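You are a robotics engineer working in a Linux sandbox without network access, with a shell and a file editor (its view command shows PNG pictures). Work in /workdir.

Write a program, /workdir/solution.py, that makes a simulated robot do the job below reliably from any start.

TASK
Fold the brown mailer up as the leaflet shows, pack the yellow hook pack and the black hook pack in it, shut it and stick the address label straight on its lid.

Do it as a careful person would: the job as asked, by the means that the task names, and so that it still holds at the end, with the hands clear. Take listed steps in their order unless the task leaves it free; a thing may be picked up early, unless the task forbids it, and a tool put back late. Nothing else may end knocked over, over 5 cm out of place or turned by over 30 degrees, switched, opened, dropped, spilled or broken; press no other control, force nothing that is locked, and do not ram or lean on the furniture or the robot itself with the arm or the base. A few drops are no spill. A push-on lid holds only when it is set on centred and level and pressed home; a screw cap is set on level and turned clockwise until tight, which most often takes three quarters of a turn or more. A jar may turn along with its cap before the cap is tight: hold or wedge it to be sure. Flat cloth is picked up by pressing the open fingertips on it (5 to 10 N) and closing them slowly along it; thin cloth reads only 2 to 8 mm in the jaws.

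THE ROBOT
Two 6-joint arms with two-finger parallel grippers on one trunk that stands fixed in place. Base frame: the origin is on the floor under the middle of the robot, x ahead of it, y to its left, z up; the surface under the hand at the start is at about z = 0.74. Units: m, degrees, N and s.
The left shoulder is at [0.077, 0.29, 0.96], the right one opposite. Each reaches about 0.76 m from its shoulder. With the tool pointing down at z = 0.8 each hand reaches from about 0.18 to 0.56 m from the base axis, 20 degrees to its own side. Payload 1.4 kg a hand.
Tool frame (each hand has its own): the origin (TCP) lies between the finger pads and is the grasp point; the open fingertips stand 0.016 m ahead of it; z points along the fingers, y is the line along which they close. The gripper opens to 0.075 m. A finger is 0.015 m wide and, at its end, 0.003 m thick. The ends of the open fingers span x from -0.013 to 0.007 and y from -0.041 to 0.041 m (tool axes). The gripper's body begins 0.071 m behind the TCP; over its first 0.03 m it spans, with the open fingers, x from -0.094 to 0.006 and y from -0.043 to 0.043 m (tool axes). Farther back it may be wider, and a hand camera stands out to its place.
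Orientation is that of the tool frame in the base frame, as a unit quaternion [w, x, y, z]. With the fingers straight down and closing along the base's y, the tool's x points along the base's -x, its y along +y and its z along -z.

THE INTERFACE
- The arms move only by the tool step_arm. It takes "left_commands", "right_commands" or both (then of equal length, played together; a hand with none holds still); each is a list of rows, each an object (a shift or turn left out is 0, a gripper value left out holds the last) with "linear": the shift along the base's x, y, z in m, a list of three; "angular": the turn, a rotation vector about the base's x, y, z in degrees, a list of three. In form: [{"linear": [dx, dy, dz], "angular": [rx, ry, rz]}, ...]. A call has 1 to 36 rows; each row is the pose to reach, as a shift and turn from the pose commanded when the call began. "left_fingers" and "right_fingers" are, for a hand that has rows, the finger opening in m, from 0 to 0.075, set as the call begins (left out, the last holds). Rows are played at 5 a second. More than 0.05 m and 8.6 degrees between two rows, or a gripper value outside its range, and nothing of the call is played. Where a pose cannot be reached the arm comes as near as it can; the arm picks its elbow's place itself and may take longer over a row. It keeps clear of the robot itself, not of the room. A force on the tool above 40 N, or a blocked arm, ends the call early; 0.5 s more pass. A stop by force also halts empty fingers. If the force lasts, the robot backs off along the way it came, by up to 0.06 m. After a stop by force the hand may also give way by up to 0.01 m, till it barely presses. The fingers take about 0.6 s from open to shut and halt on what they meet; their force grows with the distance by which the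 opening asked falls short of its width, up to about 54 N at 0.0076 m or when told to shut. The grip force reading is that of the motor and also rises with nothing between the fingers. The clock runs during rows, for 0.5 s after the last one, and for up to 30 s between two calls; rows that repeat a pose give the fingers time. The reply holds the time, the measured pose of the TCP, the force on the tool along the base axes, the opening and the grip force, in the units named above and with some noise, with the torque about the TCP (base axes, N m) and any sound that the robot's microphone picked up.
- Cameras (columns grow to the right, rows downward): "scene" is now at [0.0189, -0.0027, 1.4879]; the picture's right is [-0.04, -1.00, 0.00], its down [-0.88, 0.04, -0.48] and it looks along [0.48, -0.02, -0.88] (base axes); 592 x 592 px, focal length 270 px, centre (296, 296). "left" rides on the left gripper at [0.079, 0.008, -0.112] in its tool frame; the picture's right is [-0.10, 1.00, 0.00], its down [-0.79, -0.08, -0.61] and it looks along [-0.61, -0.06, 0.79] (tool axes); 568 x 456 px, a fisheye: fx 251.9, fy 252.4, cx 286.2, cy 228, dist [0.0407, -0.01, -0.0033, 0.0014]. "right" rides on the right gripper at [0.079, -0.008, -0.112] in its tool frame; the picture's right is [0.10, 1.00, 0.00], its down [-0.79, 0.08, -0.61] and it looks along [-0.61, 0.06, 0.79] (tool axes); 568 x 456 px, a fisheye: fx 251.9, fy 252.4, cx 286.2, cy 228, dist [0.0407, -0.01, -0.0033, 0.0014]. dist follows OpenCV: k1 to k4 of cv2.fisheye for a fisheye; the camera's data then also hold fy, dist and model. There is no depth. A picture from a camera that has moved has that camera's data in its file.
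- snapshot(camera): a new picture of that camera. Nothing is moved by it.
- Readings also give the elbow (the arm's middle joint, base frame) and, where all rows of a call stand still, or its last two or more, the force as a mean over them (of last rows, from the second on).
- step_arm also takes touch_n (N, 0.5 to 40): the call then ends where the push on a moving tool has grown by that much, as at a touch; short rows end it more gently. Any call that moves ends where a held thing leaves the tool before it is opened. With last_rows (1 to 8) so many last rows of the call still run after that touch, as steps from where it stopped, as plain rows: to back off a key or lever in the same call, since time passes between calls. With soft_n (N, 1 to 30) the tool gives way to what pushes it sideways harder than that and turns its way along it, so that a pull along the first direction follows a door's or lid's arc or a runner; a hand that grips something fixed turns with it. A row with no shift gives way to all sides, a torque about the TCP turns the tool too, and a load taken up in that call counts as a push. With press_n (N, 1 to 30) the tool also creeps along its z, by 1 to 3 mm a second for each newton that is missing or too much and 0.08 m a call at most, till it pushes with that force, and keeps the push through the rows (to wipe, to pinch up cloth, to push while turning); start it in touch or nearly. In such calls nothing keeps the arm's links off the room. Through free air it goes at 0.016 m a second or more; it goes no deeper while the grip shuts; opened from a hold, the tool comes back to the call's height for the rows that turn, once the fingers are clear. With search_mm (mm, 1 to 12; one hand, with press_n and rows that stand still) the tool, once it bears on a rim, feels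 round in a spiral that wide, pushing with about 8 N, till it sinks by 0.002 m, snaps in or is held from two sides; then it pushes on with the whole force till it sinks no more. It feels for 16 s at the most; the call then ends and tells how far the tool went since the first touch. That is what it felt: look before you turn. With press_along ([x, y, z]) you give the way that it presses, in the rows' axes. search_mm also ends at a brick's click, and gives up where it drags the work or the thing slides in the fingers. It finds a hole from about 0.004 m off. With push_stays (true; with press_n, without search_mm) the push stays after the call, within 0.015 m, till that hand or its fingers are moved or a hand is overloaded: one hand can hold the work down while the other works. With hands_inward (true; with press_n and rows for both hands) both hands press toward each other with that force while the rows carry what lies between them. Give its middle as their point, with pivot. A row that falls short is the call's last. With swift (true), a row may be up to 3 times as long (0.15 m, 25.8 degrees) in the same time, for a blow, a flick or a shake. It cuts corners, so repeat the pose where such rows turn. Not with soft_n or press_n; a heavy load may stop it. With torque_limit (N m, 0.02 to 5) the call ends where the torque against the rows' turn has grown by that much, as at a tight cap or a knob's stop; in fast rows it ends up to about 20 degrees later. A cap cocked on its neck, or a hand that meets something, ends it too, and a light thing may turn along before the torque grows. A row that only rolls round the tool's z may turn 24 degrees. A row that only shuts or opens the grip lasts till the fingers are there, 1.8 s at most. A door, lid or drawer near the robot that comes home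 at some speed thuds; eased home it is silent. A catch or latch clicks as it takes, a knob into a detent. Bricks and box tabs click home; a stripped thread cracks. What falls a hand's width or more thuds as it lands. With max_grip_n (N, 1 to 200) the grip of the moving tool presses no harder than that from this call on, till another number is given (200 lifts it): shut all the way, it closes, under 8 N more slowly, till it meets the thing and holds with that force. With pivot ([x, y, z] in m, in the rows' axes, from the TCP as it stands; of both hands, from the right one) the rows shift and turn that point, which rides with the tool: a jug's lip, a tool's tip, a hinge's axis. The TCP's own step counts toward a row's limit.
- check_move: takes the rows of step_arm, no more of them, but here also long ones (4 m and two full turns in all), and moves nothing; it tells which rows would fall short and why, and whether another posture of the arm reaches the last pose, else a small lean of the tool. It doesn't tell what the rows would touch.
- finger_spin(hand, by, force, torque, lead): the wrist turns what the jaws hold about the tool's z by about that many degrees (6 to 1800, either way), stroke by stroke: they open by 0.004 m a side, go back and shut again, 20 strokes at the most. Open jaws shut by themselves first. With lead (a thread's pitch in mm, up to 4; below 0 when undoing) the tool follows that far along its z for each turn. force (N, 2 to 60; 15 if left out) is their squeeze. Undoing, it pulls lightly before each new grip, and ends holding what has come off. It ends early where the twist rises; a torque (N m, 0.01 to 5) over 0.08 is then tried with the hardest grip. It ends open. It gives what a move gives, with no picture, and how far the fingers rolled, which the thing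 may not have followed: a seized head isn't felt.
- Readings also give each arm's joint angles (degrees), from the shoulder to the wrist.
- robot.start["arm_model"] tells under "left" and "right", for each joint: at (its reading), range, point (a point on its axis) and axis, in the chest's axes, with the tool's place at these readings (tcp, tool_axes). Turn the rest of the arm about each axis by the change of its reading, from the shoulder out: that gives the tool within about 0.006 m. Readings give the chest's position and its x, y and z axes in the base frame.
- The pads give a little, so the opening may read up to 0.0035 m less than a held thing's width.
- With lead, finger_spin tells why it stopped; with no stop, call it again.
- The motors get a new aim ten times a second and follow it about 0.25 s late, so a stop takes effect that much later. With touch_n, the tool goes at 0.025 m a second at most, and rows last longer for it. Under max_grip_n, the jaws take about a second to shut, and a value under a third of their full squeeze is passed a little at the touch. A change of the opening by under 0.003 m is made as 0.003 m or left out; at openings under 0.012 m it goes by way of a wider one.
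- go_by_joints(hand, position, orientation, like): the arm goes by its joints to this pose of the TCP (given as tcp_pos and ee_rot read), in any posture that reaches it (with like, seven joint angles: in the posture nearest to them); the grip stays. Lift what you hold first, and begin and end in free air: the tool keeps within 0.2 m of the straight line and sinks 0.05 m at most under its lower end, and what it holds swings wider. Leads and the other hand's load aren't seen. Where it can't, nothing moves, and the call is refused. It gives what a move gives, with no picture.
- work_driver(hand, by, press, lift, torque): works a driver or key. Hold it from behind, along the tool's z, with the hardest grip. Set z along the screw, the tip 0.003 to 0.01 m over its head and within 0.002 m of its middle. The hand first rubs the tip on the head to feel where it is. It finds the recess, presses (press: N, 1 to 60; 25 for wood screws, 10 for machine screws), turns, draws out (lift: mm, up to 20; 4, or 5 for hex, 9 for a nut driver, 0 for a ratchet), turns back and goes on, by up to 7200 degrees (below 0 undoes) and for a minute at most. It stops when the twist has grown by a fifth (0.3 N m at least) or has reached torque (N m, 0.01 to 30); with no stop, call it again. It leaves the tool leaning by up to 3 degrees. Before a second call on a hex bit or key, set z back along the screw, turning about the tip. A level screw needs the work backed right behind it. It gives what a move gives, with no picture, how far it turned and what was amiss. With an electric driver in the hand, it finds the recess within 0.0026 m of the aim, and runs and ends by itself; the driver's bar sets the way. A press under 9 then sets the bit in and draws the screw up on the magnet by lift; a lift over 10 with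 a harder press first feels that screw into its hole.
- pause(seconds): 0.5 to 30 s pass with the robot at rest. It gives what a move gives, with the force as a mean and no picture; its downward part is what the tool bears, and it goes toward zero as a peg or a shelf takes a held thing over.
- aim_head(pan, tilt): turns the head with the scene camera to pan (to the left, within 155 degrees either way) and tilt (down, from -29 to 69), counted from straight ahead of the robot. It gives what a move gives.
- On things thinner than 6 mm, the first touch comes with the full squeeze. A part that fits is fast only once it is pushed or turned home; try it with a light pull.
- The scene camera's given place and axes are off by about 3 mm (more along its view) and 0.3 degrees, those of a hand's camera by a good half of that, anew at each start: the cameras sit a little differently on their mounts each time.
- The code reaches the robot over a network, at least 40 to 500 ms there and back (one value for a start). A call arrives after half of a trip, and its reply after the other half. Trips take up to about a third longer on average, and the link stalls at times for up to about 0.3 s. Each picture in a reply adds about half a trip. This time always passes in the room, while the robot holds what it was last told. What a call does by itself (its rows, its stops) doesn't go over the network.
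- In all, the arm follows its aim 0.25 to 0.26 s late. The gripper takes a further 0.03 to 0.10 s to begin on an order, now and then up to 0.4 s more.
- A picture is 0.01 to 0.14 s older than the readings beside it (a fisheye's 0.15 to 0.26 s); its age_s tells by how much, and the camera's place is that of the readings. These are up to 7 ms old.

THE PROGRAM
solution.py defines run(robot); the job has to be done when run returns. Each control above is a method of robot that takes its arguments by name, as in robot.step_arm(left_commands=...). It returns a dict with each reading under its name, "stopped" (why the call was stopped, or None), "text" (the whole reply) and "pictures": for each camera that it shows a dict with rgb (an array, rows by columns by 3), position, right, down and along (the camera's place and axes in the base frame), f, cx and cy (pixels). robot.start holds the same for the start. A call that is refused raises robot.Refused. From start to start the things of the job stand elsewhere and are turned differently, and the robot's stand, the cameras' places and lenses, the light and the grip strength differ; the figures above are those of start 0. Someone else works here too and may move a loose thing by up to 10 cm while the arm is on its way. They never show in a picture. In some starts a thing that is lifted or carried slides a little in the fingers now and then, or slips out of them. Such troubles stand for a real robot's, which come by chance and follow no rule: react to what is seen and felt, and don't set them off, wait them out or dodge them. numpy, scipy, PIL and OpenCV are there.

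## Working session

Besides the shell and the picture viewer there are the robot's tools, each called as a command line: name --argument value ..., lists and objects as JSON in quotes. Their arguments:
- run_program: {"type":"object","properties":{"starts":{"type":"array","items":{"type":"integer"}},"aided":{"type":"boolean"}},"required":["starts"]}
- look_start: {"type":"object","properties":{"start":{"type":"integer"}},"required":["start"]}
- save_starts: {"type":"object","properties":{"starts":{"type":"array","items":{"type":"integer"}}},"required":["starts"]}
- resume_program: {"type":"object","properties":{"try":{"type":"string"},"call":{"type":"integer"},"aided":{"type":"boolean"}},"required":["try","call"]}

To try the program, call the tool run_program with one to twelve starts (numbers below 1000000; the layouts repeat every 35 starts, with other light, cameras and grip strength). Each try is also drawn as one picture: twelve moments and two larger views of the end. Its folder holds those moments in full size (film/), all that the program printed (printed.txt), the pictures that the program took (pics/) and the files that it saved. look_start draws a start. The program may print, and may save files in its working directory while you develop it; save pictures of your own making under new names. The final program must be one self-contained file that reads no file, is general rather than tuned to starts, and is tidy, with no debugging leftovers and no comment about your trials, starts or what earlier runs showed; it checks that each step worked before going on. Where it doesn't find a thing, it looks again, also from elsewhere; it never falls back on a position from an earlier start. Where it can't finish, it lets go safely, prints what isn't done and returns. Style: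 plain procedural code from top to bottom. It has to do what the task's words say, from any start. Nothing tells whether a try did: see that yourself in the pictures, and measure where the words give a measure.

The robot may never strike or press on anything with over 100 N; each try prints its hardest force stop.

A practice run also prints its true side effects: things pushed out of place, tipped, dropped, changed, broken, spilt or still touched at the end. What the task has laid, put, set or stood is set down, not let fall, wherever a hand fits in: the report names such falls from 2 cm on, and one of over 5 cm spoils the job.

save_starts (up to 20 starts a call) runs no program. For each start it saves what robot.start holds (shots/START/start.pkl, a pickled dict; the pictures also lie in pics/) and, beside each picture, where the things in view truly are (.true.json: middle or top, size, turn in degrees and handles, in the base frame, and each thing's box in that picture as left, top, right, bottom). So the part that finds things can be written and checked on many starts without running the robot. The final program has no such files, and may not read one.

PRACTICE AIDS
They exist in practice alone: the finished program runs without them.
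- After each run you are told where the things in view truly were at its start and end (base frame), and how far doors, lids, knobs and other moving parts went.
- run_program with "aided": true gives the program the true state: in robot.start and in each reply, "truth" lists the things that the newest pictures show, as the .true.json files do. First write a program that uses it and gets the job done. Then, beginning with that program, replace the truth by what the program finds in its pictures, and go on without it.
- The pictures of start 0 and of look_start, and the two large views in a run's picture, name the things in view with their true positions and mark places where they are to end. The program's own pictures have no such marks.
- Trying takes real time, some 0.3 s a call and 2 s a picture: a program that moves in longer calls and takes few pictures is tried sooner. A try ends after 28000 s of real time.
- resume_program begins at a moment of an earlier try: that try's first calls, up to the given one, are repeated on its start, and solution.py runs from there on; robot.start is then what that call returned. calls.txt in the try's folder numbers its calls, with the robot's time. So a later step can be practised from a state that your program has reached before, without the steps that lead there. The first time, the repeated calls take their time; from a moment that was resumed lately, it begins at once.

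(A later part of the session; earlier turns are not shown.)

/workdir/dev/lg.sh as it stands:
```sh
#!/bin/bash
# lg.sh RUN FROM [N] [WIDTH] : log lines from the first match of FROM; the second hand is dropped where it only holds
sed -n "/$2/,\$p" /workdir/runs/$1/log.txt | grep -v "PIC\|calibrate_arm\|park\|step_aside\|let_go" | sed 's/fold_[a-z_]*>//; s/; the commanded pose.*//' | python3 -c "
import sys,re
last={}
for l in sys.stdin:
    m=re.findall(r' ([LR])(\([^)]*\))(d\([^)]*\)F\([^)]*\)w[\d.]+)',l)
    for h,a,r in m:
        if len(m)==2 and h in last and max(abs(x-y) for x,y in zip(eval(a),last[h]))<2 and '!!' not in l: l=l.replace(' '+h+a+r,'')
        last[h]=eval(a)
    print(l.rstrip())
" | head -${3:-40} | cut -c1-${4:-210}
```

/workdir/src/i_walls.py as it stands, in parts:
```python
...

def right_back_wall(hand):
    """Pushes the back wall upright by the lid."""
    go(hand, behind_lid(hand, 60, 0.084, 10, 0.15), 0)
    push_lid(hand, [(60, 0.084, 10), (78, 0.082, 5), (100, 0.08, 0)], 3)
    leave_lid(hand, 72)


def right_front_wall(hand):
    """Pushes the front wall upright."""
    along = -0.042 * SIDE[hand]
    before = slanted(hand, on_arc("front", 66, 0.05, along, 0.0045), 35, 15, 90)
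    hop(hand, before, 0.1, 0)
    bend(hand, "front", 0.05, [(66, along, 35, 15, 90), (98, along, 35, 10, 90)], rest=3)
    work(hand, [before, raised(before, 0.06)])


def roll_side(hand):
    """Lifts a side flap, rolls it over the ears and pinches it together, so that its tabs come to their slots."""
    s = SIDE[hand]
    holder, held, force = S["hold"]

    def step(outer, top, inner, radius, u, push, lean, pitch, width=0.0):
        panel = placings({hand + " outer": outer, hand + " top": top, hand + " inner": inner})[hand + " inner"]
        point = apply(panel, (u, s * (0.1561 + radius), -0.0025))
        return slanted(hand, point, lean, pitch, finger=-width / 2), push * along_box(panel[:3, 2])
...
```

run_program --starts '[1,2,3,5,7,9]' --aided true

```text
start 1: the program ran to its end; ended at 359 s after 190 calls; force stops 0; side effects: none; picture: runs/097_start1/film.png
truly, at the start (base frame, m): brown mailer middle [0.445, 0.027, 0.741], turned -107.0 degrees; hook pack middle [0.612, 0.18, 0.749], turned -153.0 degrees; brown mailer inside top [0.448, 0.026, 0.743], turned -107.0 degrees; hook pack middle [0.561, 0.351, 0.749], turned -29.0 degrees; address label middle [0.652, -0.274, 0.815], turned -115.0 degrees; brown mailer right front ear middle [0.331, -0.054, 0.741], turned to -0.0 degrees (shut 90.0, open 0.0); brown mailer right inner wall middle [0.391, -0.151, 0.741], turned to 0.0 degrees (shut 90.0, open 0.0); brown mailer right wall top middle [0.4, -0.119, 0.741], turned to 0.0 degrees (shut 90.0, open 0.0); brown mailer right outer wall middle [0.41, -0.087, 0.741], turned to -0.0 degrees (shut 90.0, open 0.0); brown mailer left front ear middle [0.394, 0.157, 0.741], turned to -0.0 degrees (shut 90.0, open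 0.0); brown mailer front wall middle [0.362, 0.052, 0.741], turned to 0.0 degrees (shut 90.0, open 0.0); brown mailer right back ear middle [0.495, -0.103, 0.741], turned to 0.0 degrees (shut 90.0, open 0.0); brown mailer left outer wall middle [0.479, 0.141, 0.741], turned to -0.0 degrees (shut 90.0, open 0.0); brown mailer left wall top middle [0.489, 0.173, 0.741], turned to 0.0 degrees (shut 90.0, open 0.0); brown mailer left inner wall middle [0.499, 0.205, 0.741], turned to 0.0 degrees (shut 90.0, open 0.0); brown mailer back wall middle [0.528, 0.002, 0.741], turned to -0.0 degrees (shut 90.0, open 0.0)
truly, at the end (base frame, m): brown mailer middle [0.439, -0.042, 0.741], turned -91.0 degrees; hook pack middle [0.612, 0.18, 0.749], turned -153.0 degrees; brown mailer inside top [0.443, -0.042, 0.743], turned -91.0 degrees; hook pack middle [0.561, 0.351, 0.749], turned -29.0 degrees; address label middle [0.652, -0.274, 0.815], turned -115.0 degrees; door lever middle [0.189, 0.464, 1.021], turned to -0.0 degrees (shut 0.0, open 40.0)
truly, parts that move: brown mailer right front ear turns from 90 (shut) to 0 (open) degrees: -0 at the start, -0 to 47.7 on the way, 24.6 at the end; brown mailer right inner wall turns from 90 (shut) to 0 (open) degrees: 0 at the start, 0 to 0.5 on the way, 0.2 at the end; brown mailer right wall top turns from 90 (shut) to 0 (open) degrees: 0 at the start, -0.3 to 3.6 on the way, 1.2 at the end; brown mailer right outer wall turns from 90 (shut) to 0 (open) degrees: -0 at the start, -0 to 5.6 on the way, 0.6 at the end; brown mailer left front ear turns from 90 (shut) to 0 (open) degrees: -0 at the start, -0 to 155 on the way, 81.4 at the end; brown mailer front wall turns from 90 (shut) to 0 (open) degrees: 0 at the start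, 0 to 95.6 on the way, 51.1 at the end; brown mailer right back ear turns from 90 (shut) to 0 (open) degrees: 0 at the start, -17.3 to 0.3 on the way, -5.8 at the end; brown mailer left outer wall turns from 90 (shut) to 0 (open) degrees: -0 at the start, -1.2 to 90.5 on the way, 48.4 at the end
[150] fold_side_left F=83 B=72 lfe=89 rfe=25 lbe=89 lo=89 lt=31 li=108 rt=1 lw=62
Setback: the left side wall did not roll over.
Setback: the mailer was not found again.
Setback: the mailer was not found again.
Setback: the mailer was not found again.
Giving up. Not done: fold the left side, fold the right side, press the sides home, pack the yellow hook pack, pack the black hook pack, fold the left wing, fold the right wing, fold the tuck flap, shut the lid, stick the label on.
calls 190 t=359

start 2: the program ran to its end; ended at 1031 s after 490 calls; force stops 0; side effects: none; picture: runs/097_start2/film.png
truly, at the start (base frame, m): brown mailer middle [0.365, 0.083, 0.741], turned -81.0 degrees; hook pack middle [0.601, 0.335, 0.749], turned 17.0 degrees; brown mailer inside top [0.369, 0.084, 0.743], turned -81.0 degrees; hook pack middle [0.483, 0.345, 0.749], turned -138.0 degrees; address label middle [0.52, -0.214, 0.815], turned -106.0 degrees; brown mailer right front ear middle [0.297, -0.039, 0.741], turned to -0.0 degrees (shut 90.0, open 0.0); brown mailer left inner wall middle [0.336, 0.267, 0.741], turned to 0.0 degrees (shut 90.0, open 0.0); brown mailer left wall top middle [0.341, 0.234, 0.741], turned to 0.0 degrees (shut 90.0, open 0.0); brown mailer front wall middle [0.279, 0.07, 0.741], turned to 0.0 degrees (shut 90.0, open 0.0); brown mailer right outer wall middle [0.383, -0.034, 0.741], turned to -0.0 degrees (shut 90.0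, open 0.0); brown mailer left outer wall middle [0.347, 0.201, 0.741], turned to -0.0 degrees (shut 90.0, open 0.0); brown mailer right wall top middle [0.388, -0.068, 0.741], turned to 0.0 degrees (shut 90.0, open 0.0); brown mailer right inner wall middle [0.393, -0.101, 0.741], turned to 0.0 degrees (shut 90.0, open 0.0); brown mailer left back ear middle [0.433, 0.205, 0.741], turned to 0.0 degrees (shut 90.0, open 0.0); brown mailer left front ear middle [0.263, 0.179, 0.741], turned to -0.0 degrees (shut 90.0, open 0.0); brown mailer right back ear middle [0.466, -0.012, 0.741], turned to 0.0 degrees (shut 90.0, open 0.0)
truly, at the end (base frame, m): brown mailer inside top [0.4, 0.052, 0.743], turned -91.0 degrees; address label middle [0.395, 0.03, 0.802], turned -90.0 degrees; door lever middle [0.089, 0.464, 1.021], turned to -0.0 degrees (shut 0.0, open 40.0); brown mailer left wall top middle [0.398, 0.137, 0.803], turned to 81.6 degrees (shut 90.0, open 0.0)
truly, parts that move: brown mailer right front ear turns from 90 (shut) to 0 (open) degrees: -0 at the start, -0 to 162.4 on the way, 89.5 at the end; brown mailer left inner wall turns from 90 (shut) to 0 (open) degrees: 0 at the start, 0 to 107.5 on the way, 97.7 at the end; brown mailer left wall top turns from 90 (shut) to 0 (open) degrees: 0 at the start, 0 to 81.7 on the way, 81.6 at the end; brown mailer front wall turns from 90 (shut) to 0 (open) degrees: 0 at the start, 0 to 95.6 on the way, 89.3 at the end; brown mailer right outer wall turns from 90 (shut) to 0 (open) degrees: -0 at the start, -1.7 to 90.4 on the way, 89.6 at the end; brown mailer left outer wall turns from 90 (shut) to 0 (open) degrees: -0 at the start, -1 to 90.4 on the way, 89.6 at the end; brown mailer right wall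 top turns from 90 (shut) to 0 (open) degrees: 0 at the start, -0.3 to 98.1 on the way, 92.7 at the end; brown mailer right inner wall turns from 90 (shut) to 0 (open) degrees: 0 at the start, 0 to 107.5 on the way, 86.6 at the end
[191] fold_side_right F=89 B=91 lfe=90 rfe=84 rbe=92 lo=90 lt=79 li=100 rw=-1
Setback: the right side wall did not roll over.
[237] fold_side_right F=90 B=91 rfe=90 lbe=90 rbe=90 lt=79 ro=90 rt=78 ri=103 lw=13
Setback: a move was cut short: stopped in row 16 (left hand): the arm was blocked; the commanded pose is now the measured one.
While clearing the left hand: a move was cut short: stopped in row 2 (left hand): the arm was blocked (forearm on something outside); the commanded pose is now the measured one.
While clearing the left hand: a move was cut short: stopped in row 2 (left hand): the arm was blocked (forearm on something outside); the commanded pose is now the measured one.
While clearing the left hand: a move was cut short: stopped in row 2 (left hand): the arm was blocked (forearm on something outside); the commanded pose is now the measured one.
Setback: a move was cut short: stopped in row 4 (left hand): the arm was blocked; the commanded pose is now the measured one.
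calls 490 t=1031 lt=82

start 3: the program ran to its end; ended at 712 s after 348 calls; force stops 0; side effects: sample box front is still touched; sample box flap is still touched; sample box right dust is still touched; picture: runs/097_start3/film.png
truly, at the start (base frame, m): brown mailer middle [0.372, 0.139, 0.741], turned -87.0 degrees; hook pack middle [0.673, 0.357, 0.749], turned -72.0 degrees; brown mailer inside top [0.376, 0.14, 0.743], turned -87.0 degrees; hook pack middle [0.563, 0.449, 0.749], turned 26.0 degrees; address label middle [0.433, -0.264, 0.815], turned -69.0 degrees; brown mailer left wall top middle [0.365, 0.292, 0.741], turned to 0.0 degrees (shut 90.0, open 0.0); brown mailer right front ear middle [0.291, 0.026, 0.741], turned to -0.0 degrees (shut 90.0, open 0.0); brown mailer left inner wall middle [0.363, 0.325, 0.741], turned to 0.0 degrees (shut 90.0, open 0.0); brown mailer left outer wall middle [0.366, 0.258, 0.741], turned to -0.0 degrees (shut 90.0, open 0.0); brown mailer left front ear middle [0.281, 0.245, 0.741], turned to -0.0 degrees (shut 90.0, open 0.0); brown mailer right wall top middle [0.379, -0.013, 0.741], turned to 0.0 degrees (shut 90.0, open 0.0); brown mailer right inner wall middle [0.381, -0.047, 0.741], turned to 0.0 degrees (shut 90.0, open 0.0); brown mailer right outer wall middle [0.377, 0.02, 0.741], turned to -0.0 degrees (shut 90.0, open 0.0); brown mailer left back ear middle [0.452, 0.253, 0.741], turned to 0.0 degrees (shut 90.0, open 0.0); brown mailer front wall middle [0.285, 0.135, 0.741], turned to -0.0 degrees (shut 90.0, open 0.0); brown mailer right back ear middle [0.463, 0.034, 0.741], turned to 0.0 degrees (shut 90.0, open 0.0)
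truly, at the end (base frame, m): brown mailer middle [0.41, 0.165, 0.742], turned -79.0 degrees; hook pack middle [0.673, 0.357, 0.749], turned -72.0 degrees; brown mailer inside top [0.414, 0.166, 0.744], turned -79.0 degrees; hook pack middle [0.563, 0.449, 0.749], turned 26.0 degrees; address label middle [0.433, -0.264, 0.815], turned -69.0 degrees; brown mailer left front ear middle [0.361, 0.242, 0.773], turned to 89.5 degrees (shut 90.0, open 0.0); brown mailer right back ear middle [0.46, 0.087, 0.773], turned to 88.2 degrees (shut 90.0, open 0.0); brown mailer front wall middle [0.353, 0.153, 0.772], turned to 87.3 degrees (shut 90.0, open 0.0); brown mailer right front ear middle [0.394, 0.064, 0.772], turned to 65.8 degrees (shut 90.0, open 0.0); brown mailer left inner wall middle [0.394, 0.244, 0.775], turned to 95.2 degrees (shut 90.0, open 0.0); brown mailer left wall top middle [0.394, 0.248, 0.804], turned to 84.1 degrees (shut 90.0, open 0.0); brown mailer left outer wall middle [0.393, 0.251, 0.774], turned to 89.5 degrees (shut 90.0, open 0.0); brown mailer back wall middle [0.468, 0.176, 0.773], turned to 85.6 degrees (shut 90.0, open 0.0); brown mailer right outer wall middle [0.433, 0.048, 0.742], turned to 0.8 degrees (shut 90.0, open 0.0); brown mailer right lid wing middle [0.452, 0.11, 0.852], turned to 135.2 degrees (shut 90.0, open 0.0); brown mailer left back ear middle [0.427, 0.255, 0.774], turned to 89.5 degrees (shut 90.0, open 0.0)
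truly, parts that move: brown mailer left wall top turns from 90 (shut) to 0 (open) degrees: 0 at the start, 0 to 84.4 on the way, 84.1 at the end; brown mailer right front ear turns from 90 (shut) to 0 (open) degrees: -0 at the start, -0 to 150.9 on the way, 65.8 at the end; brown mailer left inner wall turns from 90 (shut) to 0 (open) degrees: 0 at the start, 0 to 117.2 on the way, 95.2 at the end; brown mailer left outer wall turns from 90 (shut) to 0 (open) degrees: -0 at the start, -0.5 to 90.5 on the way, 89.5 at the end; brown mailer left front ear turns from 90 (shut) to 0 (open) degrees: -0 at the start, -0 to 154.8 on the way, 89.5 at the end; brown mailer right wall top turns from 90 (shut) to 0 (open) degrees: 0 at the start, -0.2 to 155.4 on the way, 91.4 at the end; brown mailer right inner wall turns from 90 (shut) to 0 (open) degrees: 0 at the start, 0 to 13.5 on the way, 1.5 at the end; brown mailer right outer wall turns from 90 (shut) to 0 (open) degrees: -0 at the start, -3.4 to 21.9 on the way, 0.8 at the end
[186] fold_side_left lfe=90 rfe=25 lbe=90 rbe=-6 lo=90 lt=66 li=68 rt=1 lw=10 rw=1
Setback: the tabs of the left side wall did not click home.
[271] fold_side_right F=91 lfe=90 rfe=96 rbe=95 lo=90 lt=79 li=100 ro=-3 rt=153 ri=10 rw=1
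Setback: the right side wall did not roll over.
[309] fold_side_right F=91 B=88 lfe=90 rfe=96 rbe=94 lo=90 lt=79 li=100 ro=1 rt=91 ri=1
Setback: the right side wall did not roll over.
[347] fold_side_right F=87 B=86 lfe=90 rfe=66 lbe=90 rbe=88 lo=90 lt=84 li=95 ro=1 rw=135
Failed('the right side wall did not roll over')
calls 348 t=712 F=87 B=86 lfe=90 rfe=66 lbe=90 rbe=88 lo=90 lt=84 li=95 ro=1 rw=135

start 5: the program ran to its end; ended at 449 s after 223 calls; force stops 0; side effects: none; picture: runs/097_start5/film.png
truly, at the start (base frame, m): brown mailer middle [0.356, 0.132, 0.741], turned -109.0 degrees; hook pack middle [0.597, 0.316, 0.749], turned -113.0 degrees; brown mailer inside top [0.36, 0.131, 0.743], turned -109.0 degrees; hook pack middle [0.588, 0.46, 0.749], turned 126.0 degrees; address label middle [0.47, -0.232, 0.815], turned -75.0 degrees; brown mailer left front ear middle [0.311, 0.264, 0.741], turned to -0.0 degrees (shut 90.0, open 0.0); brown mailer right wall top middle [0.306, -0.012, 0.741], turned to 0.0 degrees (shut 90.0, open 0.0); brown mailer right inner wall middle [0.295, -0.044, 0.741], turned to 0.0 degrees (shut 90.0, open 0.0); brown mailer right outer wall middle [0.317, 0.02, 0.741], turned to -0.0 degrees (shut 90.0, open 0.0); brown mailer right front ear middle [0.239, 0.056, 0.741], turned to -0.0 degrees (shut 90.0, open 0.0); brown mailer left outer wall middle [0.395, 0.245, 0.741], turned to -0.0 degrees (shut 90.0, open 0.0); brown mailer front wall middle [0.274, 0.161, 0.741], turned to 0.0 degrees (shut 90.0, open 0.0); brown mailer left wall top middle [0.406, 0.277, 0.741], turned to 0.0 degrees (shut 90.0, open 0.0); brown mailer right back ear middle [0.401, 0.0, 0.741], turned to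 0.0 degrees (shut 90.0, open 0.0); brown mailer left inner wall middle [0.416, 0.308, 0.741], turned to 0.0 degrees (shut 90.0, open 0.0); brown mailer left back ear middle [0.473, 0.208, 0.741], turned to 0.0 degrees (shut 90.0, open 0.0)
truly, at the end (base frame, m): brown mailer middle [0.423, 0.125, 0.741], turned -79.0 degrees; hook pack middle [0.597, 0.316, 0.749], turned -113.0 degrees; brown mailer inside top [0.427, 0.126, 0.743], turned -79.0 degrees; hook pack middle [0.588, 0.46, 0.749], turned 126.0 degrees; address label middle [0.47, -0.232, 0.815], turned -75.0 degrees; door lever middle [0.089, 0.564, 1.021], turned to -0.0 degrees (shut 0.0, open 40.0); brown mailer tuck flap middle [0.532, 0.146, 0.931], turned to 1.0 degrees (shut 90.0, open 0.0); brown mailer left lid wing middle [0.487, 0.238, 0.855], turned to 12.0 degrees (shut 90.0, open 0.0); brown mailer left inner wall middle [0.404, 0.224, 0.808], turned to 66.0 degrees (shut 90.0, open 0.0); brown mailer left wall top middle [0.399, 0.25, 0.792], turned to 38.0 degrees (shut 90.0, open 0.0); brown mailer left front ear middle [0.352, 0.201, 0.78], turned to 82.9 degrees (shut 90.0, open 0.0); brown mailer lid middle [0.51, 0.142, 0.853], turned to -0.3 degrees (shut 90.0, open 0.0); brown mailer left outer wall middle [0.402, 0.231, 0.765], turned to 50.4 degrees (shut 90.0, open 0.0); brown mailer left back ear middle [0.446, 0.219, 0.776], turned to 83.3 degrees (shut 90.0, open 0.0)
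truly, parts that move: brown mailer left front ear turns from 90 (shut) to 0 (open) degrees: -0 at the start, -0 to 157.2 on the way, 82.9 at the end; brown mailer right wall top turns from 90 (shut) to 0 (open) degrees: 0 at the start, -0.3 to 4.9 on the way, 1.1 at the end; brown mailer right inner wall turns from 90 (shut) to 0 (open) degrees: 0 at the start, 0 to 0.6 on the way, 0.6 at the end; brown mailer right outer wall turns from 90 (shut) to 0 (open) degrees: -0 at the start, -0 to 5.3 on the way, 0.4 at the end; brown mailer right front ear turns from 90 (shut) to 0 (open) degrees: -0 at the start, -0 to 48.3 on the way, 25.3 at the end; brown mailer left outer wall turns from 90 (shut) to 0 (open) degrees: -0 at the start, -0.9 to 90.5 on the way, 50.4 at the end; brown mailer front wall turns from 90 (shut) to 0 (open) degrees: 0 at the start, 0 to 95.6 on the way, 51.1 at the end; brown mailer left wall top turns from 90 (shut) to 0 (open) degrees: 0 at the start, 0 to 73 on the way, 38 at the end
[151] fold_side_left F=90 B=82 lfe=90 rfe=25 lbe=90 lo=90 lt=68 li=112 ro=1 rt=1 lw=12
Setback: a move was cut short: stopped in row 4 (left hand): the arm was blocked; the commanded pose is now the measured one.
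Setback: the mailer was not found again.
Setback: the mailer was not found again.
[213] fold_side_left F=84 B=73 lfe=89 rfe=25 lbe=89 lo=89 lt=35 li=108 rt=1 lw=12
Setback: the left side wall did not roll over.
Giving up. Not done: fold the left side, fold the right side, press the sides home, pack the yellow hook pack, pack the black hook pack, fold the left wing, fold the right wing, fold the tuck flap, shut the lid, stick the label on.
calls 223 t=449 T=1 lfe=83 lbe=83 lo=50 lt=38 li=66 lw=12

start 7: the program ran to its end; ended at 728 s after 360 calls; force stops 0; side effects: none; picture: runs/097_start7/film.png
truly, at the start (base frame, m): brown mailer middle [0.339, 0.011, 0.741], turned -110.0 degrees; hook pack middle [0.362, 0.328, 0.749], turned -90.0 degrees; brown mailer inside top [0.343, 0.009, 0.743], turned -110.0 degrees; hook pack middle [0.536, 0.249, 0.749], turned -139.0 degrees; address label middle [0.555, -0.267, 0.815], turned -111.0 degrees; brown mailer left inner wall middle [0.401, 0.186, 0.741], turned to 0.0 degrees (shut 90.0, open 0.0); brown mailer left wall top middle [0.39, 0.155, 0.741], turned to 0.0 degrees (shut 90.0, open 0.0); brown mailer left front ear middle [0.295, 0.143, 0.741], turned to -0.0 degrees (shut 90.0, open 0.0); brown mailer left outer wall middle [0.379, 0.123, 0.741], turned to -0.0 degrees (shut 90.0, open 0.0); brown mailer right outer wall middle [0.299, -0.101, 0.741], turned to -0.0 degrees (shut 90.0, open 0.0); brown mailer right wall top middle [0.287, -0.133, 0.741], turned to 0.0 degrees (shut 90.0, open 0.0); brown mailer right inner wall middle [0.276, -0.165, 0.741], turned to 0.0 degrees (shut 90.0, open 0.0); brown mailer right back ear middle [0.383, -0.122, 0.741], turned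 to 0.0 degrees (shut 90.0, open 0.0); brown mailer right front ear middle [0.221, -0.064, 0.741], turned to -0.0 degrees (shut 90.0, open 0.0); brown mailer left back ear middle [0.456, 0.085, 0.741], turned to 0.0 degrees (shut 90.0, open 0.0); brown mailer back wall middle [0.421, -0.019, 0.741], turned to -0.0 degrees (shut 90.0, open 0.0)
truly, at the end (base frame, m): brown mailer middle [0.389, 0.06, 0.741], turned -93.0 degrees; hook pack middle [0.385, 0.028, 0.752], turned 175.0 degrees; brown mailer inside top [0.393, 0.06, 0.743], turned -93.0 degrees; hook pack middle [0.536, 0.249, 0.749], turned -139.0 degrees; address label middle [0.555, -0.267, 0.815], turned -111.0 degrees; brown mailer left lid wing middle [0.452, 0.156, 0.858], turned to 6.3 degrees (shut 90.0, open 0.0); brown mailer left back ear middle [0.426, 0.143, 0.771], turned to 89.5 degrees (shut 90.0, open 0.0); brown mailer left wall top middle [0.394, 0.145, 0.803], turned to 84.5 degrees (shut 90.0, open 0.0); brown mailer left inner wall middle [0.393, 0.141, 0.773], turned to 94.8 degrees (shut 90.0, open 0.0); brown mailer lid middle [0.448, 0.056, 0.857], turned to -1.5 degrees (shut 90.0, open 0.0); brown mailer back wall middle [0.446, 0.057, 0.772], turned to 89.0 degrees (shut 90.0, open 0.0); brown mailer tuck flap middle [0.452, 0.056, 0.939], turned to 0.9 degrees (shut 90.0, open 0.0); brown mailer front wall middle [0.332, 0.063, 0.772], turned to 89.9 degrees (shut 90.0, open 0.0); brown mailer right lid wing middle [0.442, -0.043, 0.858], turned to 1.4 degrees (shut 90.0, open 0.0); brown mailer right wall top middle [0.384, -0.025, 0.802], turned to 92.9 degrees (shut 90.0, open 0.0); brown mailer right inner wall middle [0.384, -0.021, 0.772], turned to 86.4 degrees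 (shut 90.0, open 0.0)
truly, parts that move: brown mailer left inner wall turns from 90 (shut) to 0 (open) degrees: 0 at the start, 0 to 112.2 on the way, 94.8 at the end; brown mailer left wall top turns from 90 (shut) to 0 (open) degrees: 0 at the start, 0 to 85.6 on the way, 84.5 at the end; brown mailer left front ear turns from 90 (shut) to 0 (open) degrees: -0 at the start, -0 to 162 on the way, 89.5 at the end; brown mailer left outer wall turns from 90 (shut) to 0 (open) degrees: -0 at the start, -0.1 to 90.4 on the way, 89.6 at the end; brown mailer right outer wall turns from 90 (shut) to 0 (open) degrees: -0 at the start, -0 to 90.4 on the way, 89.6 at the end; brown mailer right wall top turns from 90 (shut) to 0 (open) degrees: 0 at the start, -0.5 to 98.2 on the way, 92.9 at the end; brown mailer right inner wall turns from 90 (shut) to 0 (open) degrees: 0 at the start, 0 to 109.7 on the way, 86.4 at the end; brown mailer right back ear turns from 90 (shut) to 0 (open) degrees: 0 at the start, -25.1 to 167.1 on the way, 89.5 at the end
[183] fold_side_left lfe=90 rfe=25 rbe=-10 lo=90 lt=74 li=105 rt=1 lw=13 rw=1
Setback: the tabs of the left side wall did not click home.
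[312] put_in_pack_black F=90 B=89 Lid=-5 T=1 lfe=90 lbe=90 rbe=90 lo=90 lt=84 li=95 lw=1
Setback: the black pack was not caught.
[337] put_in_pack_black F=90 B=89 Lid=-2 T=1 lfe=90 lbe=90 lo=90 lt=84 li=95 lw=6 rw=1
Setback: the black pack is no longer where it was.
[359] put_in_pack_black F=90 B=89 Lid=-2 T=1 lfe=90 lbe=90 lo=90 lt=84 li=95 lw=6 rw=1
Failed('the black pack is no longer where it was')
calls 360 t=727 F=90 B=89 Lid=-2 T=1 lfe=90 lbe=90 lo=90 lt=84 li=95 lw=6 rw=1

start 9: the program ran to its end; ended at 540 s after 226 calls; force stops 0; side effects: none; picture: runs/097_start9/film.png
truly, at the start (base frame, m): brown mailer middle [0.455, -0.007, 0.741], turned -69.0 degrees; hook pack middle [0.431, 0.382, 0.749], turned -49.0 degrees; brown mailer inside top [0.459, -0.005, 0.743], turned -69.0 degrees; hook pack middle [0.652, 0.26, 0.749], turned -69.0 degrees; address label middle [0.483, -0.344, 0.815], turned -80.0 degrees; brown mailer front wall middle [0.374, -0.038, 0.741], turned to 0.0 degrees (shut 90.0, open 0.0); brown mailer right front ear middle [0.416, -0.14, 0.741], turned to -0.0 degrees (shut 90.0, open 0.0); brown mailer left inner wall middle [0.387, 0.167, 0.741], turned to 0.0 degrees (shut 90.0, open 0.0); brown mailer left front ear middle [0.335, 0.064, 0.741], turned to -0.0 degrees (shut 90.0, open 0.0); brown mailer left wall top middle [0.399, 0.136, 0.741], turned to 0.0 degrees (shut 90.0, open 0.0); brown mailer left outer wall middle [0.412, 0.104, 0.741], turned to -0.0 degrees (shut 90.0, open 0.0); brown mailer right outer wall middle [0.499, -0.117, 0.741], turned to -0.0 degrees (shut 90.0, open 0.0); brown mailer right wall top middle [0.511, -0.149, 0.741], turned to 0.0 degrees (shut 90.0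, open 0.0); brown mailer right inner wall middle [0.523, -0.18, 0.741], turned to 0.0 degrees (shut 90.0, open 0.0); brown mailer left back ear middle [0.495, 0.127, 0.741], turned to 0.0 degrees (shut 90.0, open 0.0); brown mailer back wall middle [0.536, 0.025, 0.741], turned to -0.0 degrees (shut 90.0, open 0.0)
truly, at the end (base frame, m): brown mailer middle [0.443, 0.024, 0.741], turned -83.0 degrees; hook pack middle [0.431, 0.382, 0.749], turned -49.0 degrees; brown mailer inside top [0.447, 0.024, 0.743], turned -83.0 degrees; hook pack middle [0.652, 0.26, 0.749], turned -69.0 degrees; address label middle [0.483, -0.344, 0.815], turned -80.0 degrees; door lever middle [0.189, 0.464, 1.021], turned to -0.0 degrees (shut 0.0, open 40.0); brown mailer left lid wing middle [0.497, 0.126, 0.859], turned to 34.5 degrees (shut 90.0, open 0.0); brown mailer tuck flap middle [0.535, 0.034, 0.936], turned to 0.3 degrees (shut 90.0, open 0.0); brown mailer left inner wall middle [0.431, 0.127, 0.803], turned to 58.6 degrees (shut 90.0, open 0.0)
truly, parts that move: brown mailer front wall turns from 90 (shut) to 0 (open) degrees: 0 at the start, 0 to 95.6 on the way, 52.8 at the end; brown mailer right front ear turns from 90 (shut) to 0 (open) degrees: -0 at the start, -0 to 48.2 on the way, 25.5 at the end; brown mailer left inner wall turns from 90 (shut) to 0 (open) degrees: 0 at the start, 0 to 110.9 on the way, 58.6 at the end; brown mailer left front ear turns from 90 (shut) to 0 (open) degrees: -0 at the start, -0 to 161.6 on the way, 86.7 at the end; brown mailer left wall top turns from 90 (shut) to 0 (open) degrees: 0 at the start, 0 to 104.5 on the way, 56.4 at the end; brown mailer left outer wall turns from 90 (shut) to 0 (open) degrees: -0 at the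 start, -0.2 to 91 on the way, 44 at the end; brown mailer right outer wall turns from 90 (shut) to 0 (open) degrees: -0 at the start, -0 to 5.1 on the way, 0.3 at the end; brown mailer right wall top turns from 90 (shut) to 0 (open) degrees: 0 at the start, -0.3 to 6.7 on the way, 1.1 at the end
[155] fold_side_left F=84 B=67 lfe=89 rfe=25 lbe=89 lo=89 lt=25 li=107 rt=1 lw=46
Setback: the left side wall did not roll over.
Setback: the mailer was not found again.
Setback: the mailer was not found again.
[216] fold_side_left F=89 B=86 Lid=-1 lfe=87 rfe=26 lbe=120 lo=65 lt=62 li=54 ro=1 lw=39
Setback: the left side wall did not roll over.
Giving up. Not done: fold the left side, fold the right side, press the sides home, pack the yellow hook pack, pack the black hook pack, fold the left wing, fold the right wing, fold the tuck flap, shut the lid, stick the label on.
calls 226 t=539 li=59 lw=34
```

```bash
cd /workdir && for k in 1 9 5; do echo "== $k"; dev/lg.sh 097_start$k "===== fold_side_left" 60 150 | grep -v "^time\|^left_\|^right_" | awk '/FAILED/{print;exit}{print}' | grep -v "ear>\|pinch\|hold_front" | sed 's/roll_side/rs/; s/right_back_wall/rbw/'; done
```

```text
== 1
===== fold_side_left t=254 rfe=24 lbe=-5 rbe=-5 lw=13
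   track 0.95 box-2,+4,-0 back 75/76 at [420.6 -42.6] -4
129 hop L(108,143,20)d(1,-1,2)F(-0,-0,3)w0.0 | F=84 box-2,+4,-0
130 fold_back_ear L(94,116,24)d(-2,-0,-3)F(5,-0,-2)w0.0 R(-73,-43,33)d(13,5,6)F(3,1,6)w2.7 |  box-2,+4,-0
131 bend L(42,48,23)d(3,-0,2)F(-4,2,2)w0.0 | B=70 lbe=154 lw=55 box-2,+1,-1
132 fold_back_ear L(-10,90,85)d(1,-1,1)F(-3,-0,-2)w0.0 | lbe=82 box-2,+1,-1
133 hop L(-75,122,44)d(-2,1,-0)F(-2,-1,2)w0.0 |  box-2,+1,-1
134 bend L(-35,52,46)d(-4,-1,1)F(0,0,-1)w0.0 | lfe=155 box-2,+1,-1
135 fold_front_ear L(-10,100,90)d(0,-0,-1)F(5,-2,-1)w0.0 | lfe=82 box-3,+1,-1
136 rbw>go L(104,150,71)d(-1,0,0)F(-10,-2,2)w0.0 |  box-3,+1,-1
137 rbw>push_lid L(49,58,81)d(8,2,0)F(6,1,-2)w0.0 | F=87 B=92 Lid=3 box-3,+1,-1 t3
138 rbw>leave_lid L(89,150,79)d(-0,1,0)F(-11,-1,2)w0.0 | F=85 B=82 box-3,+1,-1
139 rs>hop L(-30,235,27)d(-1,-0,-1)F(-2,-0,3)w0.0 |  box-3,+1,-0
140 rs R(-73,-50,41)d(10,-0,6)F(1,2,2)w2.7 | ro=6 rt=4 box-4,+0,-0 t9
141 rs L(-30,190,7)d(2,9,-2)F(2,4,1)w0.0 |  box-2,-4,-0 t9
142 rs R(-72,-43,34)d(10,0,5)F(-3,-3,11)w2.7 | F=88 lo=12 lt=8 li=8 ro=1 rt=1 box-5,-1,-1
   track 0.72 box+1,+4,-0 at [415.1 -47.4] -5
144 rs L(-20,148,90)d(-2,2,-3)F(-3,-0,-1)w0.0 R(-66,-39,34)d(10,0,5)F(-2,-2,12)w2.7 | lfe=85 lo=51 box-0,+4,-0
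145 rs L(-8,70,56)d(3,5,2)F(1,2,1)w60.0 | B=71 lfe=90 lbe=101 lo=90 lt=62 li=24 lw=62 box-0,+4,-0
146 rs L(5,74,44)d(-2,-2,7)F(1,-0,3)w46.2 | lbe=97 lt=50 li=62 box+1,+4,-0
147 rs L(16,74,31)d(6,-2,17)F(-8,5,11)w29.5 | lbe=93 lt=35 li=101 box+12,-3,-4
148 rs L(36,78,24)d(6,-9,23)F(-9,4,13)w30.0 | F=84 lt=32 li=106 box+29,-6,-4
149 rs L(36,85,24)d(7,-13,24)F(-7,2,7)w24.9 | lbe=89 lt=30 li=112 box+31,-7,-4
150 rs>grip L(36,85,24)d(8,-13,25)F(-7,2,8)w27.4 | li=108 box+31,-7,-4
FAILED Failed('the left side wall did not roll over') F=83 B=72 lfe=89 rfe=25 lbe=89 lo=89 lt=31 li=108 rt=1 lw=62
== 9
===== fold_side_left t=321 rfe=25 lbe=-6 rbe=-6 lw=13 rw=1
   track 0.95 box+3,-1,+1 t1 back 83/79 at [410.5  33.9] 5
134 hop L(104,143,28)d(-2,2,1)F(-0,-0,2)w0.0 |  box+3,-1,+2 t1
135 fold_back_ear L(90,116,29)d(-2,2,-0)F(4,-0,-3)w0.0 R(-63,-51,33)d(4,7,6)F(1,3,10)w2.4 |  box+3,-1,+2
136 bend L(39,48,20)d(4,-1,3)F(-2,1,2)w0.0 | B=73 lbe=149 lw=32 box+5,-10,-1
137 fold_back_ear L(-10,90,85)d(-1,1,-0)F(-0,-1,-4)w0.0 | lbe=80 box+5,-10,-1
138 hop L(-75,122,44)d(-1,-1,-3)F(1,0,2)w0.0 |  box+5,-10,-1
139 bend L(-35,52,46)d(-5,-0,0)F(0,0,-2)w0.0 | lfe=162 box+5,-10,-0
140 fold_front_ear L(-10,100,90)d(-3,0,0)F(4,-2,-1)w0.0 | lfe=87 box+5,-10,-0
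141 rbw>go L(104,150,71)d(-1,0,-0)F(-5,-1,2)w0.0 |  box+5,-10,-0
142 rbw>push_lid L(49,58,81)d(7,1,3)F(6,-0,-0)w0.0 | F=90 B=92 Lid=4 box+5,-9,-0 t3
143 rbw>leave_lid L(89,150,79)d(-0,0,-1)F(-5,-2,2)w0.0 | F=88 B=83 box+4,-9,-0
144 rs>hop L(-30,235,27)d(-1,1,-1)F(1,2,2)w0.0 |  box+4,-9,-0
145 rs R(-63,-58,40)d(2,0,7)F(0,2,5)w2.4 | ro=4 rt=5 box+5,-11,-0 t9
146 rs L(-30,190,7)d(1,5,-2)F(-0,3,3)w0.0 |  box+7,-14,-0 t9
147 rs R(-61,-51,34)d(6,-0,5)F(-3,-3,10)w2.4 | F=90 lo=11 lt=7 li=7 ro=1 rt=1 box+8,-13,-0
   track 0.77 box+6,-1,+0 at [414.2  22.8] 5
149 rs L(-20,148,90)d(-2,1,-3)F(-4,-0,0)w0.0 R(-63,-40,34)d(6,-0,5)F(-4,-2,11)w2.4 | lo=52 box+7,-1,-1
150 rs L(-8,70,56)d(-0,3,3)F(-3,4,2)w60.5 | B=67 lfe=90 lbe=101 lo=90 lt=60 li=22 lw=46 box+7,-1,-1
151 rs L(5,74,44)d(-3,-2,0)F(-1,0,5)w46.7 | lbe=94 lt=40 li=81 box+7,-2,-1
152 rs L(16,74,31)d(3,-6,13)F(-6,6,11)w30.8 | F=88 lbe=89 lt=27 li=107 box+22,-10,-4
153 rs L(36,78,24)d(5,-14,20)F(-10,10,14)w31.1 | F=84 box+43,-16,-4
154 rs L(36,85,24)d(6,-19,21)F(-7,-0,7)w30.0 | lt=23 li=111 box+44,-16,-4
155 rs>grip L(36,85,24)d(7,-20,22)F(-6,0,8)w31.6 | lt=25 li=107 box+44,-16,-4
FAILED Failed('the left side wall did not roll over') F=84 B=67 lfe=89 rfe=25 lbe=89 lo=89 lt=25 li=107 rt=1 lw=46
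== 5
===== fold_side_left t=261 rfe=25 lbe=-6 rbe=-6 lw=9 rw=1
   track 0.68 box+1,-5,-1 back 60/72 at [402.6 121.7] 9
129 hop L(111,143,7)d(-0,2,-1)F(-2,-0,3)w0.0 |  box+1,-5,-1
130 fold_back_ear L(98,116,14)d(-1,1,-4)F(4,1,-2)w0.0 R(-61,-34,33)d(3,-2,7)F(-1,-2,13)w2.5 |  box+1,-5,-1
131 bend L(47,48,26)d(1,-0,0)F(-4,-0,2)w0.0 | F=89 B=67 lbe=158 box+1,-5,-1
132 fold_back_ear L(-10,90,85)d(-1,1,-3)F(1,-2,-2)w0.0 | lbe=84 box+1,-5,-1
133 hop L(-75,122,44)d(-1,1,-3)F(-2,-2,2)w0.0 |  box+1,-5,-1
134 bend L(-35,52,46)d(-3,-2,1)F(3,-0,-1)w0.0 | lfe=157 box+1,-5,-1
135 fold_front_ear L(-10,100,90)d(-0,1,0)F(2,-1,-1)w0.0 | lfe=83 box+1,-5,-1
136 rbw>go L(104,150,71)d(-1,1,0)F(-7,-4,2)w0.0 |  box+1,-5,-1
137 rbw>push_lid L(49,58,81)d(10,5,1)F(6,2,-2)w0.0 | B=92 Lid=4 lw=12 box+1,-7,-2 t2
138 rbw>leave_lid L(89,150,79)d(-0,0,-0)F(-8,-5,2)w0.0 | B=82 box+2,-6,-1
139 rs>hop L(-30,235,27)d(-1,1,0)F(0,-2,2)w0.0 | Lid=1 box+2,-6,-1
140 rs R(-61,-41,43)d(6,-2,5)F(0,0,1)w2.5 | F=86 ro=5 rt=4 box+5,-3,-1 t9
141 rs L(-30,190,7)d(6,10,0)F(-1,3,3)w0.0 |  box+10,-8,-1 t9
142 rs R(-59,-34,34)d(10,-1,7)F(-1,-2,10)w2.5 | F=89 lo=12 lt=9 li=8 ro=1 rt=1 box+9,-4,-1
   track 0.60 box-0,-6,-1 at [411.5 124.6] 9
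144 rs L(-20,148,90)d(-2,1,-3)F(-3,-1,0)w0.0 R(-68,-35,34)d(10,-1,6)F(-3,-3,10)w2.5 | lfe=86 lo=48 box-0,-6,-1
145 rs L(-8,70,56)d(1,0,3)F(2,2,2)w60.5 | lfe=90 lbe=91 lo=90 lt=50 li=32 box-0,-6,-1
146 rs L(5,74,44)d(-0,-2,4)F(2,0,1)w46.4 | lt=73 li=44 box-0,-6,-1
147 rs L(16,74,31)d(-2,1,-1)F(-1,1,4)w27.7 | li=82 box-0,-6,-1
148 rs L(36,78,24)d(-4,-2,-3)F(-3,1,2)w27.7 | lt=70 li=89 box-0,-6,-1
149 rs L(36,85,24)d(-3,-1,-3)F(1,-2,-3)w9.7 | li=111 box+1,-7,-1
150 rs>grip L(36,85,24)d(-3,-1,-3)F(1,-1,-0)w8.6 | lt=68 box+1,-7,-1
151 lock_side L(36,85,17)d(4,-3,11)F(-0,-1,1)w8.6 R(-68,-35,34)d(15,0,9)F(0,0,-1)w2.5 |  box+3,-6,-1 t1 !! stopped in row 4 (left hand): the arm was b
FAILED Failed('a move was cut short: stopped in row 4 (left hand): the arm was blocked
```

```bash
cd /workdir && cat dev/col.py | head -60; for k in 2 3 7; do echo "== $k"; grep "lw=\|rw=\|^=====\|FAILED" runs/097_start$k/log.txt | awk '/fold_side_left/{p=1} /press_sides/{p=0} p' | sed 's/R(.*|/|/; s/L(.*|/|/' | cut -c1-130 | head -12; done
```

```text
exec(open('/workdir/dev/lib.py').read())
import re
from scipy.spatial import cKDTree
def hull_pts(P,step=0.003):
    from scipy.spatial import ConvexHull
    P=np.array(P,float)/1000; H=ConvexHull(P); out=[]
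    for s in H.simplices:
        a,b,c=P[s]; n=int(max(np.linalg.norm(b-a),np.linalg.norm(c-a),np.linalg.norm(c-b))/step)+1
        for i in range(n+1):
            for j in range(n+1-i): out.append(a+(b-a)*i/n+(c-a)*j/n)
    out=np.array(out); _,k=np.unique(np.round(out/step*1.5),axis=0,return_index=True); return out[k]
FING=hull_pts([(7,0,16),(-4,0,16),(7,3,16),(-4,3,16),(7,8,-10),(-45,0,-17),(-45,5,-17),(-90,0,-40),(-90,5,-40),(7,25,-52),(7,0,-71),(7,25,-71),(-90,0,-71),(-90,10,-71)])
BODY=hull_pts([(x,y,z) for x in(-94,6) for y in(-43,43) for z in(-71,-101)])
MOT=hull_pts([(-44+30*np.cos(a),30*np.sin(a),z) for a in np.arange(0,6.28,.5) for z in(-101,-190)])
def parts(h,w):
    CAM=hull_pts([(79+x,8*SIDE[h]+y,-112+z) for x in(-17,17) for y in(-17,17) for z in(-17,17)])
    return {'f+':FING+[0,w/2,0],'f-':FING*[1,-1,1]-[0,w/2,0],'body':BODY,'mot':MOT,'cam':CAM}
if __name__=='__main__':
  d=pickle.load(open('runs/014_start0/col.pkl','rb'))
  res=[];free=[]
  for L,Lr,wl,wr,Ts,txt in d:
    m=re.search(r'\(row (\d+): the arm would meet the other',txt)
    pl={k:cKDTree(apply(Lr,v)) for k,v in parts('left',wl).items()}; pr=parts('right',wr)
    def dist(T):
        return min((t.query(apply(T,v))[0].min()*1000,a,b) for a,t in pl.items() for b,v in pr.items())
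    if m:
        i=int(m.group(1))-3
        if i<1: continue
        res.append((round(dist(Ts[i-1])[0]),round(dist(Ts[i])[0]),*dist(Ts[i])[1:],wl,wr))
    elif 'every' in txt: free.append(round(dist(Ts[-1])[0]))
  for r in sorted(res,key=lambda r:(r[2],r[3],r[0])): print(*r,end=' | ')
  print(sorted(free))
== 2
===== fold_side_left t=286 rfe=25 lbe=-6 rbe=-6 lw=11 rw=1
===== fold_side_right t=386 lfe=90 rfe=25 rbe=-6 lo=90 lt=79 li=100 rt=1 lw=13 rw=1
FAILED Failed('the right side wall did not roll over') F=89 B=91 lfe=90 rfe=84 rbe=92 lo=90 lt=79 li=100 rw=-1
FAILED Failed('a move was cut short: stopped in row 16 (left hand): the arm was blocked; the commanded pose is now the measured on
== 3
===== fold_side_left t=257 rfe=25 lbe=-6 rbe=-6 lw=9 rw=1
139 right_back_wall>push_lid | F=92 B=92 Lid=3 lw=12 box-1,-5,-1 t3
159 right_back_wall>push_lid | B=90 lw=7 box-2,-5,-3
176 right_back_wall>leave_lid | lw=9 box+0,-6,-4
FAILED Failed('the tabs of the left side wall did not click home') lfe=90 rfe=25 lbe=90 rbe=-6 lo=90 lt=66 li=68 rt=1 lw=10 rw=1
208 fold_back_ear>bend | B=83 lfe=93 lt=37 lw=12 box+2,-24,-4
214 right_back_wall>push_lid | F=92 B=91 lfe=88 lbe=88 lw=6 box-3,-20,-1 t5
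215 right_back_wall>leave_lid | F=87 B=82 lbe=85 lw=9 box-3,-20,-1
234 right_back_wall>push_lid | B=91 lt=71 li=109 lw=5 rw=2 box-11,-5,+1
235 right_back_wall>leave_lid | lw=9 box-11,-5,+1
===== fold_side_right t=508 lfe=90 rfe=25 lbe=90 rbe=-6 lo=90 lt=79 li=100 rt=1 ri=1 lw=9 rw=1
FAILED Failed('the right side wall did not roll over') F=91 lfe=90 rfe=96 rbe=95 lo=90 lt=79 li=100 ro=-3 rt=153 ri=10 rw=1
== 7
===== fold_side_left t=282 rfe=25 lbe=-10 rbe=-10 lw=13 rw=1
130 fold_back_ear>bend | B=73 lbe=149 lw=11 box+1,-11,-2
FAILED Failed('the tabs of the left side wall did not click home') lfe=90 rfe=25 rbe=-10 lo=90 lt=74 li=105 rt=1 lw=13 rw=1
219 fold_side>roll_side | lw=13 box+2,-2,-0
===== fold_side_right t=536 lfe=90 rfe=25 rbe=-10 lo=90 lt=79 li=100 rt=1 lw=13 rw=2
```

```bash
cd /workdir && f(){ dev/lg.sh 097_start$1 "===== $2" 90 ${4:-140} | grep -v "^time\|^left_\|^right_" | awk -v n=$3 '/FAILED/{print;if(++c>=n)exit;next}{print}' | grep -v "ear>\|pinch\|hold_front\| hop \| bend \|fold_.*_ear\|>go\|>hop" | sed 's/roll_side/rs/; s/right_back_wall/rbw/; s/right_front_wall/rfw/; s/ R([^|]*w2\.[0-9]//;s/ L([^|]*w2\.[0-9]//'; }; f 2 fold_side_right 1; f 3 fold_side_left 1 | tail -n +9 | head -16;  f 3 fold_side_right 1 | tail -n +3; f 7 fold_side_left 1 | tail -n +9 | head -16
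```

```text
===== fold_side_right t=386 lfe=90 rfe=25 rbe=-6 lo=90 lt=79 li=100 rt=1 lw=13 rw=1
   track 0.91 box-4,-1,+1 back 90/91 at [390.1 109.7] 6
181 rs |  box-4,+9,+2 t1
182 rs R(-30,-190,7)d(-0,-1,-1)F(0,-2,1)w0.0 | ro=-2 box-3,+11,+2
183 rs | ro=0 box+4,-9,+1
   track 0.79 box-5,-3,+2 at [399.3 104.5] 5
185 rs R(-20,-148,90)d(-3,0,-1)F(-2,0,1)w0.0 |  box-5,-3,+2
186 rs R(-8,-70,56)d(-6,-6,-7)F(-1,-1,-4)w60.1 |  box-5,-3,+2
187 rs R(5,-74,44)d(-9,-13,-13)F(-2,-1,2)w46.1 |  box-5,-3,+2
188 rs R(16,-74,31)d(-3,-9,-7)F(-0,0,2)w28.1 |  box-5,-3,+2
189 rs R(36,-78,24)d(-2,-2,-1)F(-0,-3,4)w28.1 |  box-5,-3,+2
190 rs R(36,-85,24)d(-0,0,-1)F(2,2,-2)w11.1 | rfe=82 box-5,-3,+2
191 rs>grip | rbe=92 box-5,-3,+2
FAILED Failed('the right side wall did not roll over') F=89 B=91 lfe=90 rfe=84 rbe=92 lo=90 lt=79 li=100 rw=-1
146 rs L(-20,148,90)d(-2,2,-3)F(-2,-1,-1)w0.0 | lfe=86 lo=47 box-1,-5,-2
147 rs L(-8,70,56)d(0,1,2)F(2,2,2)w60.1 | lfe=90 lbe=91 lo=90 lt=50 li=34 box-1,-5,-2
148 rs L(5,74,44)d(-8,-1,-2)F(0,1,1)w46.2 | lt=72 li=54 box-1,-5,-2
149 rs L(16,74,31)d(-5,1,-4)F(-1,0,4)w29.0 | lt=70 li=86 box-1,-5,-2
150 rs L(36,78,24)d(-4,-3,-2)F(-2,2,3)w26.2 | li=92 box-1,-5,-2
151 rs L(36,85,24)d(-3,-1,-2)F(1,-1,1)w9.9 | lt=67 li=112 box-1,-5,-2
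152 rs>grip L(36,85,24)d(-3,-1,-2)F(1,-1,1)w8.6 |  box-1,-5,-2
153 lock_side L(36,85,17)d(1,-4,8)F(-7,1,19)w8.6 |  box-1,-5,-2
154 lock_side>release |  box+0,-5,-2
155 release>grip R(-64,-37,33)d(3,-2,2)F(-2,-2,0)w30.4 |  box+0,-5,-2
156 lock_side>release R(-63,-71,82)d(1,-1,-1)F(5,3,-1)w30.4 |  box+0,-5,-2
159 rbw>push_lid R(49,-58,81)d(14,-5,-7)F(9,1,-2)w0.0 | B=90 lw=7 box-2,-5,-3
160 rbw>leave_lid R(89,-150,79)d(1,-0,1)F(-9,2,2)w0.0 |  box-2,-5,-3
163 rfw>bend R(-54,-42,52)d(-15,-1,-3)F(-6,-2,2)w0.0 |  box+0,-5,-3
164 lock_side>rfw R(-81,-42,105)d(0,-1,-1)F(-2,-2,-3)w0.0 |  box+0,-5,-2
167 rbw>push_lid R(49,-58,81)d(13,-4,-7)F(8,1,-3)w0.0 |  box-2,-6,-4
261 rs |  box-6,+1,+1 t11
262 rs R(-30,-190,7)d(1,-5,-3)F(-4,-5,2)w0.0 |  box-6,+2,+1 t11
263 rs | F=91 ro=12 rt=8 ri=8 box-7,+1,+1
   track 0.89 box-6,-3,+1 at [392.3 160.9] 8
265 rs R(-20,-148,90)d(0,-4,-6)F(0,-3,0)w0.0 | ro=22 rt=48 ri=14 box-5,-2,+1
266 rs R(-8,-70,56)d(6,-3,-0)F(-4,-4,1)w60.1 | rfe=86 ro=5 rt=137 ri=8 box-5,-2,+1
267 rs R(5,-74,44)d(-2,-6,-4)F(-1,-1,3)w46.0 | ro=1 rt=144 box-5,-2,+1
268 rs R(16,-74,31)d(0,-10,-4)F(-3,-6,3)w27.9 | rfe=98 rbe=98 rt=154 box-5,-2,+1
269 rs R(36,-78,24)d(4,-1,6)F(-3,-4,3)w27.9 |  box-5,-2,+1
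270 rs R(36,-85,24)d(5,4,7)F(2,3,1)w10.9 | rfe=102 rbe=102 box-5,-2,+1
271 rs>grip R(36,-85,24)d(6,2,9)F(2,2,0)w3.4 | rfe=96 rbe=95 ro=-3 ri=10 box-4,-3,+2 t1
FAILED Failed('the right side wall did not roll over') F=91 lfe=90 rfe=96 rbe=95 lo=90 lt=79 li=100 ro=-3 rt=153 ri=10 rw=1
143 rs L(-20,148,90)d(-2,1,-4)F(-4,-1,1)w0.0 | lo=50 box+3,-7,-0
144 rs L(-8,70,56)d(1,2,2)F(-2,2,2)w59.5 | B=80 lfe=90 lbe=92 lo=90 lt=49 li=36 box+3,-7,-0
145 rs L(5,74,44)d(-2,-1,2)F(-2,1,3)w45.8 | lt=71 li=48 box+3,-7,-0
146 rs L(16,74,31)d(-3,5,-2)F(-1,1,2)w27.9 | lbe=89 li=85 box+3,-7,-0
147 rs L(36,78,24)d(-5,2,-2)F(-4,3,3)w27.9 | li=90 box+4,-6,-0
148 rs L(36,85,24)d(-4,2,-2)F(-2,1,2)w12.1 | lbe=91 lt=69 li=107 box+4,-7,-0
149 rs>grip L(36,85,24)d(-4,4,-2)F(-0,0,2)w8.8 | B=82 li=112 box+4,-7,-1
150 lock_side L(36,85,17)d(-0,1,9)F(-6,2,20)w8.8 |  box+4,-7,-1
151 lock_side>release |  box+4,-7,-1
152 release>grip R(-59,-39,34)d(4,-2,0)F(0,-0,1)w30.6 | F=82 box+4,-7,-1
153 lock_side>release R(-58,-73,83)d(-1,1,0)F(4,2,-2)w30.6 |  box+4,-7,-1
156 rbw>push_lid R(49,-58,81)d(11,-0,2)F(5,-1,-1)w0.0 | B=91 Lid=4 box+3,-8,-1
157 rbw>leave_lid R(89,-150,79)d(-1,-1,-0)F(-2,2,2)w0.0 | li=110 box+3,-8,-1
160 rfw>bend R(-54,-42,52)d(-10,-1,-3)F(-5,-3,4)w0.0 | F=84 lt=72 box+4,-7,-1
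161 lock_side>rfw R(-81,-42,105)d(1,1,1)F(2,-0,-2)w0.0 |  box+4,-7,-1
164 rbw>push_lid R(49,-58,81)d(11,1,2)F(6,0,-2)w0.0 | Lid=4 box+4,-7,-1Traceback (most recent call last):
  File "<string>", line 9, in <module>
    print(l.rstrip())
    ~~~~~^^^^^^^^^^^^
BrokenPipeError: [Errno 32] Broken pipe
Traceback (most recent call last):
  File "<string>", line 9, in <module>
    print(l.rstrip())
    ~~~~~^^^^^^^^^^^^
BrokenPipeError: [Errno 32] Broken pipe
Exception ignored on flushing sys.stdout:
BrokenPipeError: [Errno 32] Broken pipe
Exception ignored on flushing sys.stdout:
BrokenPipeError: [Errno 32] Broken pipe
```

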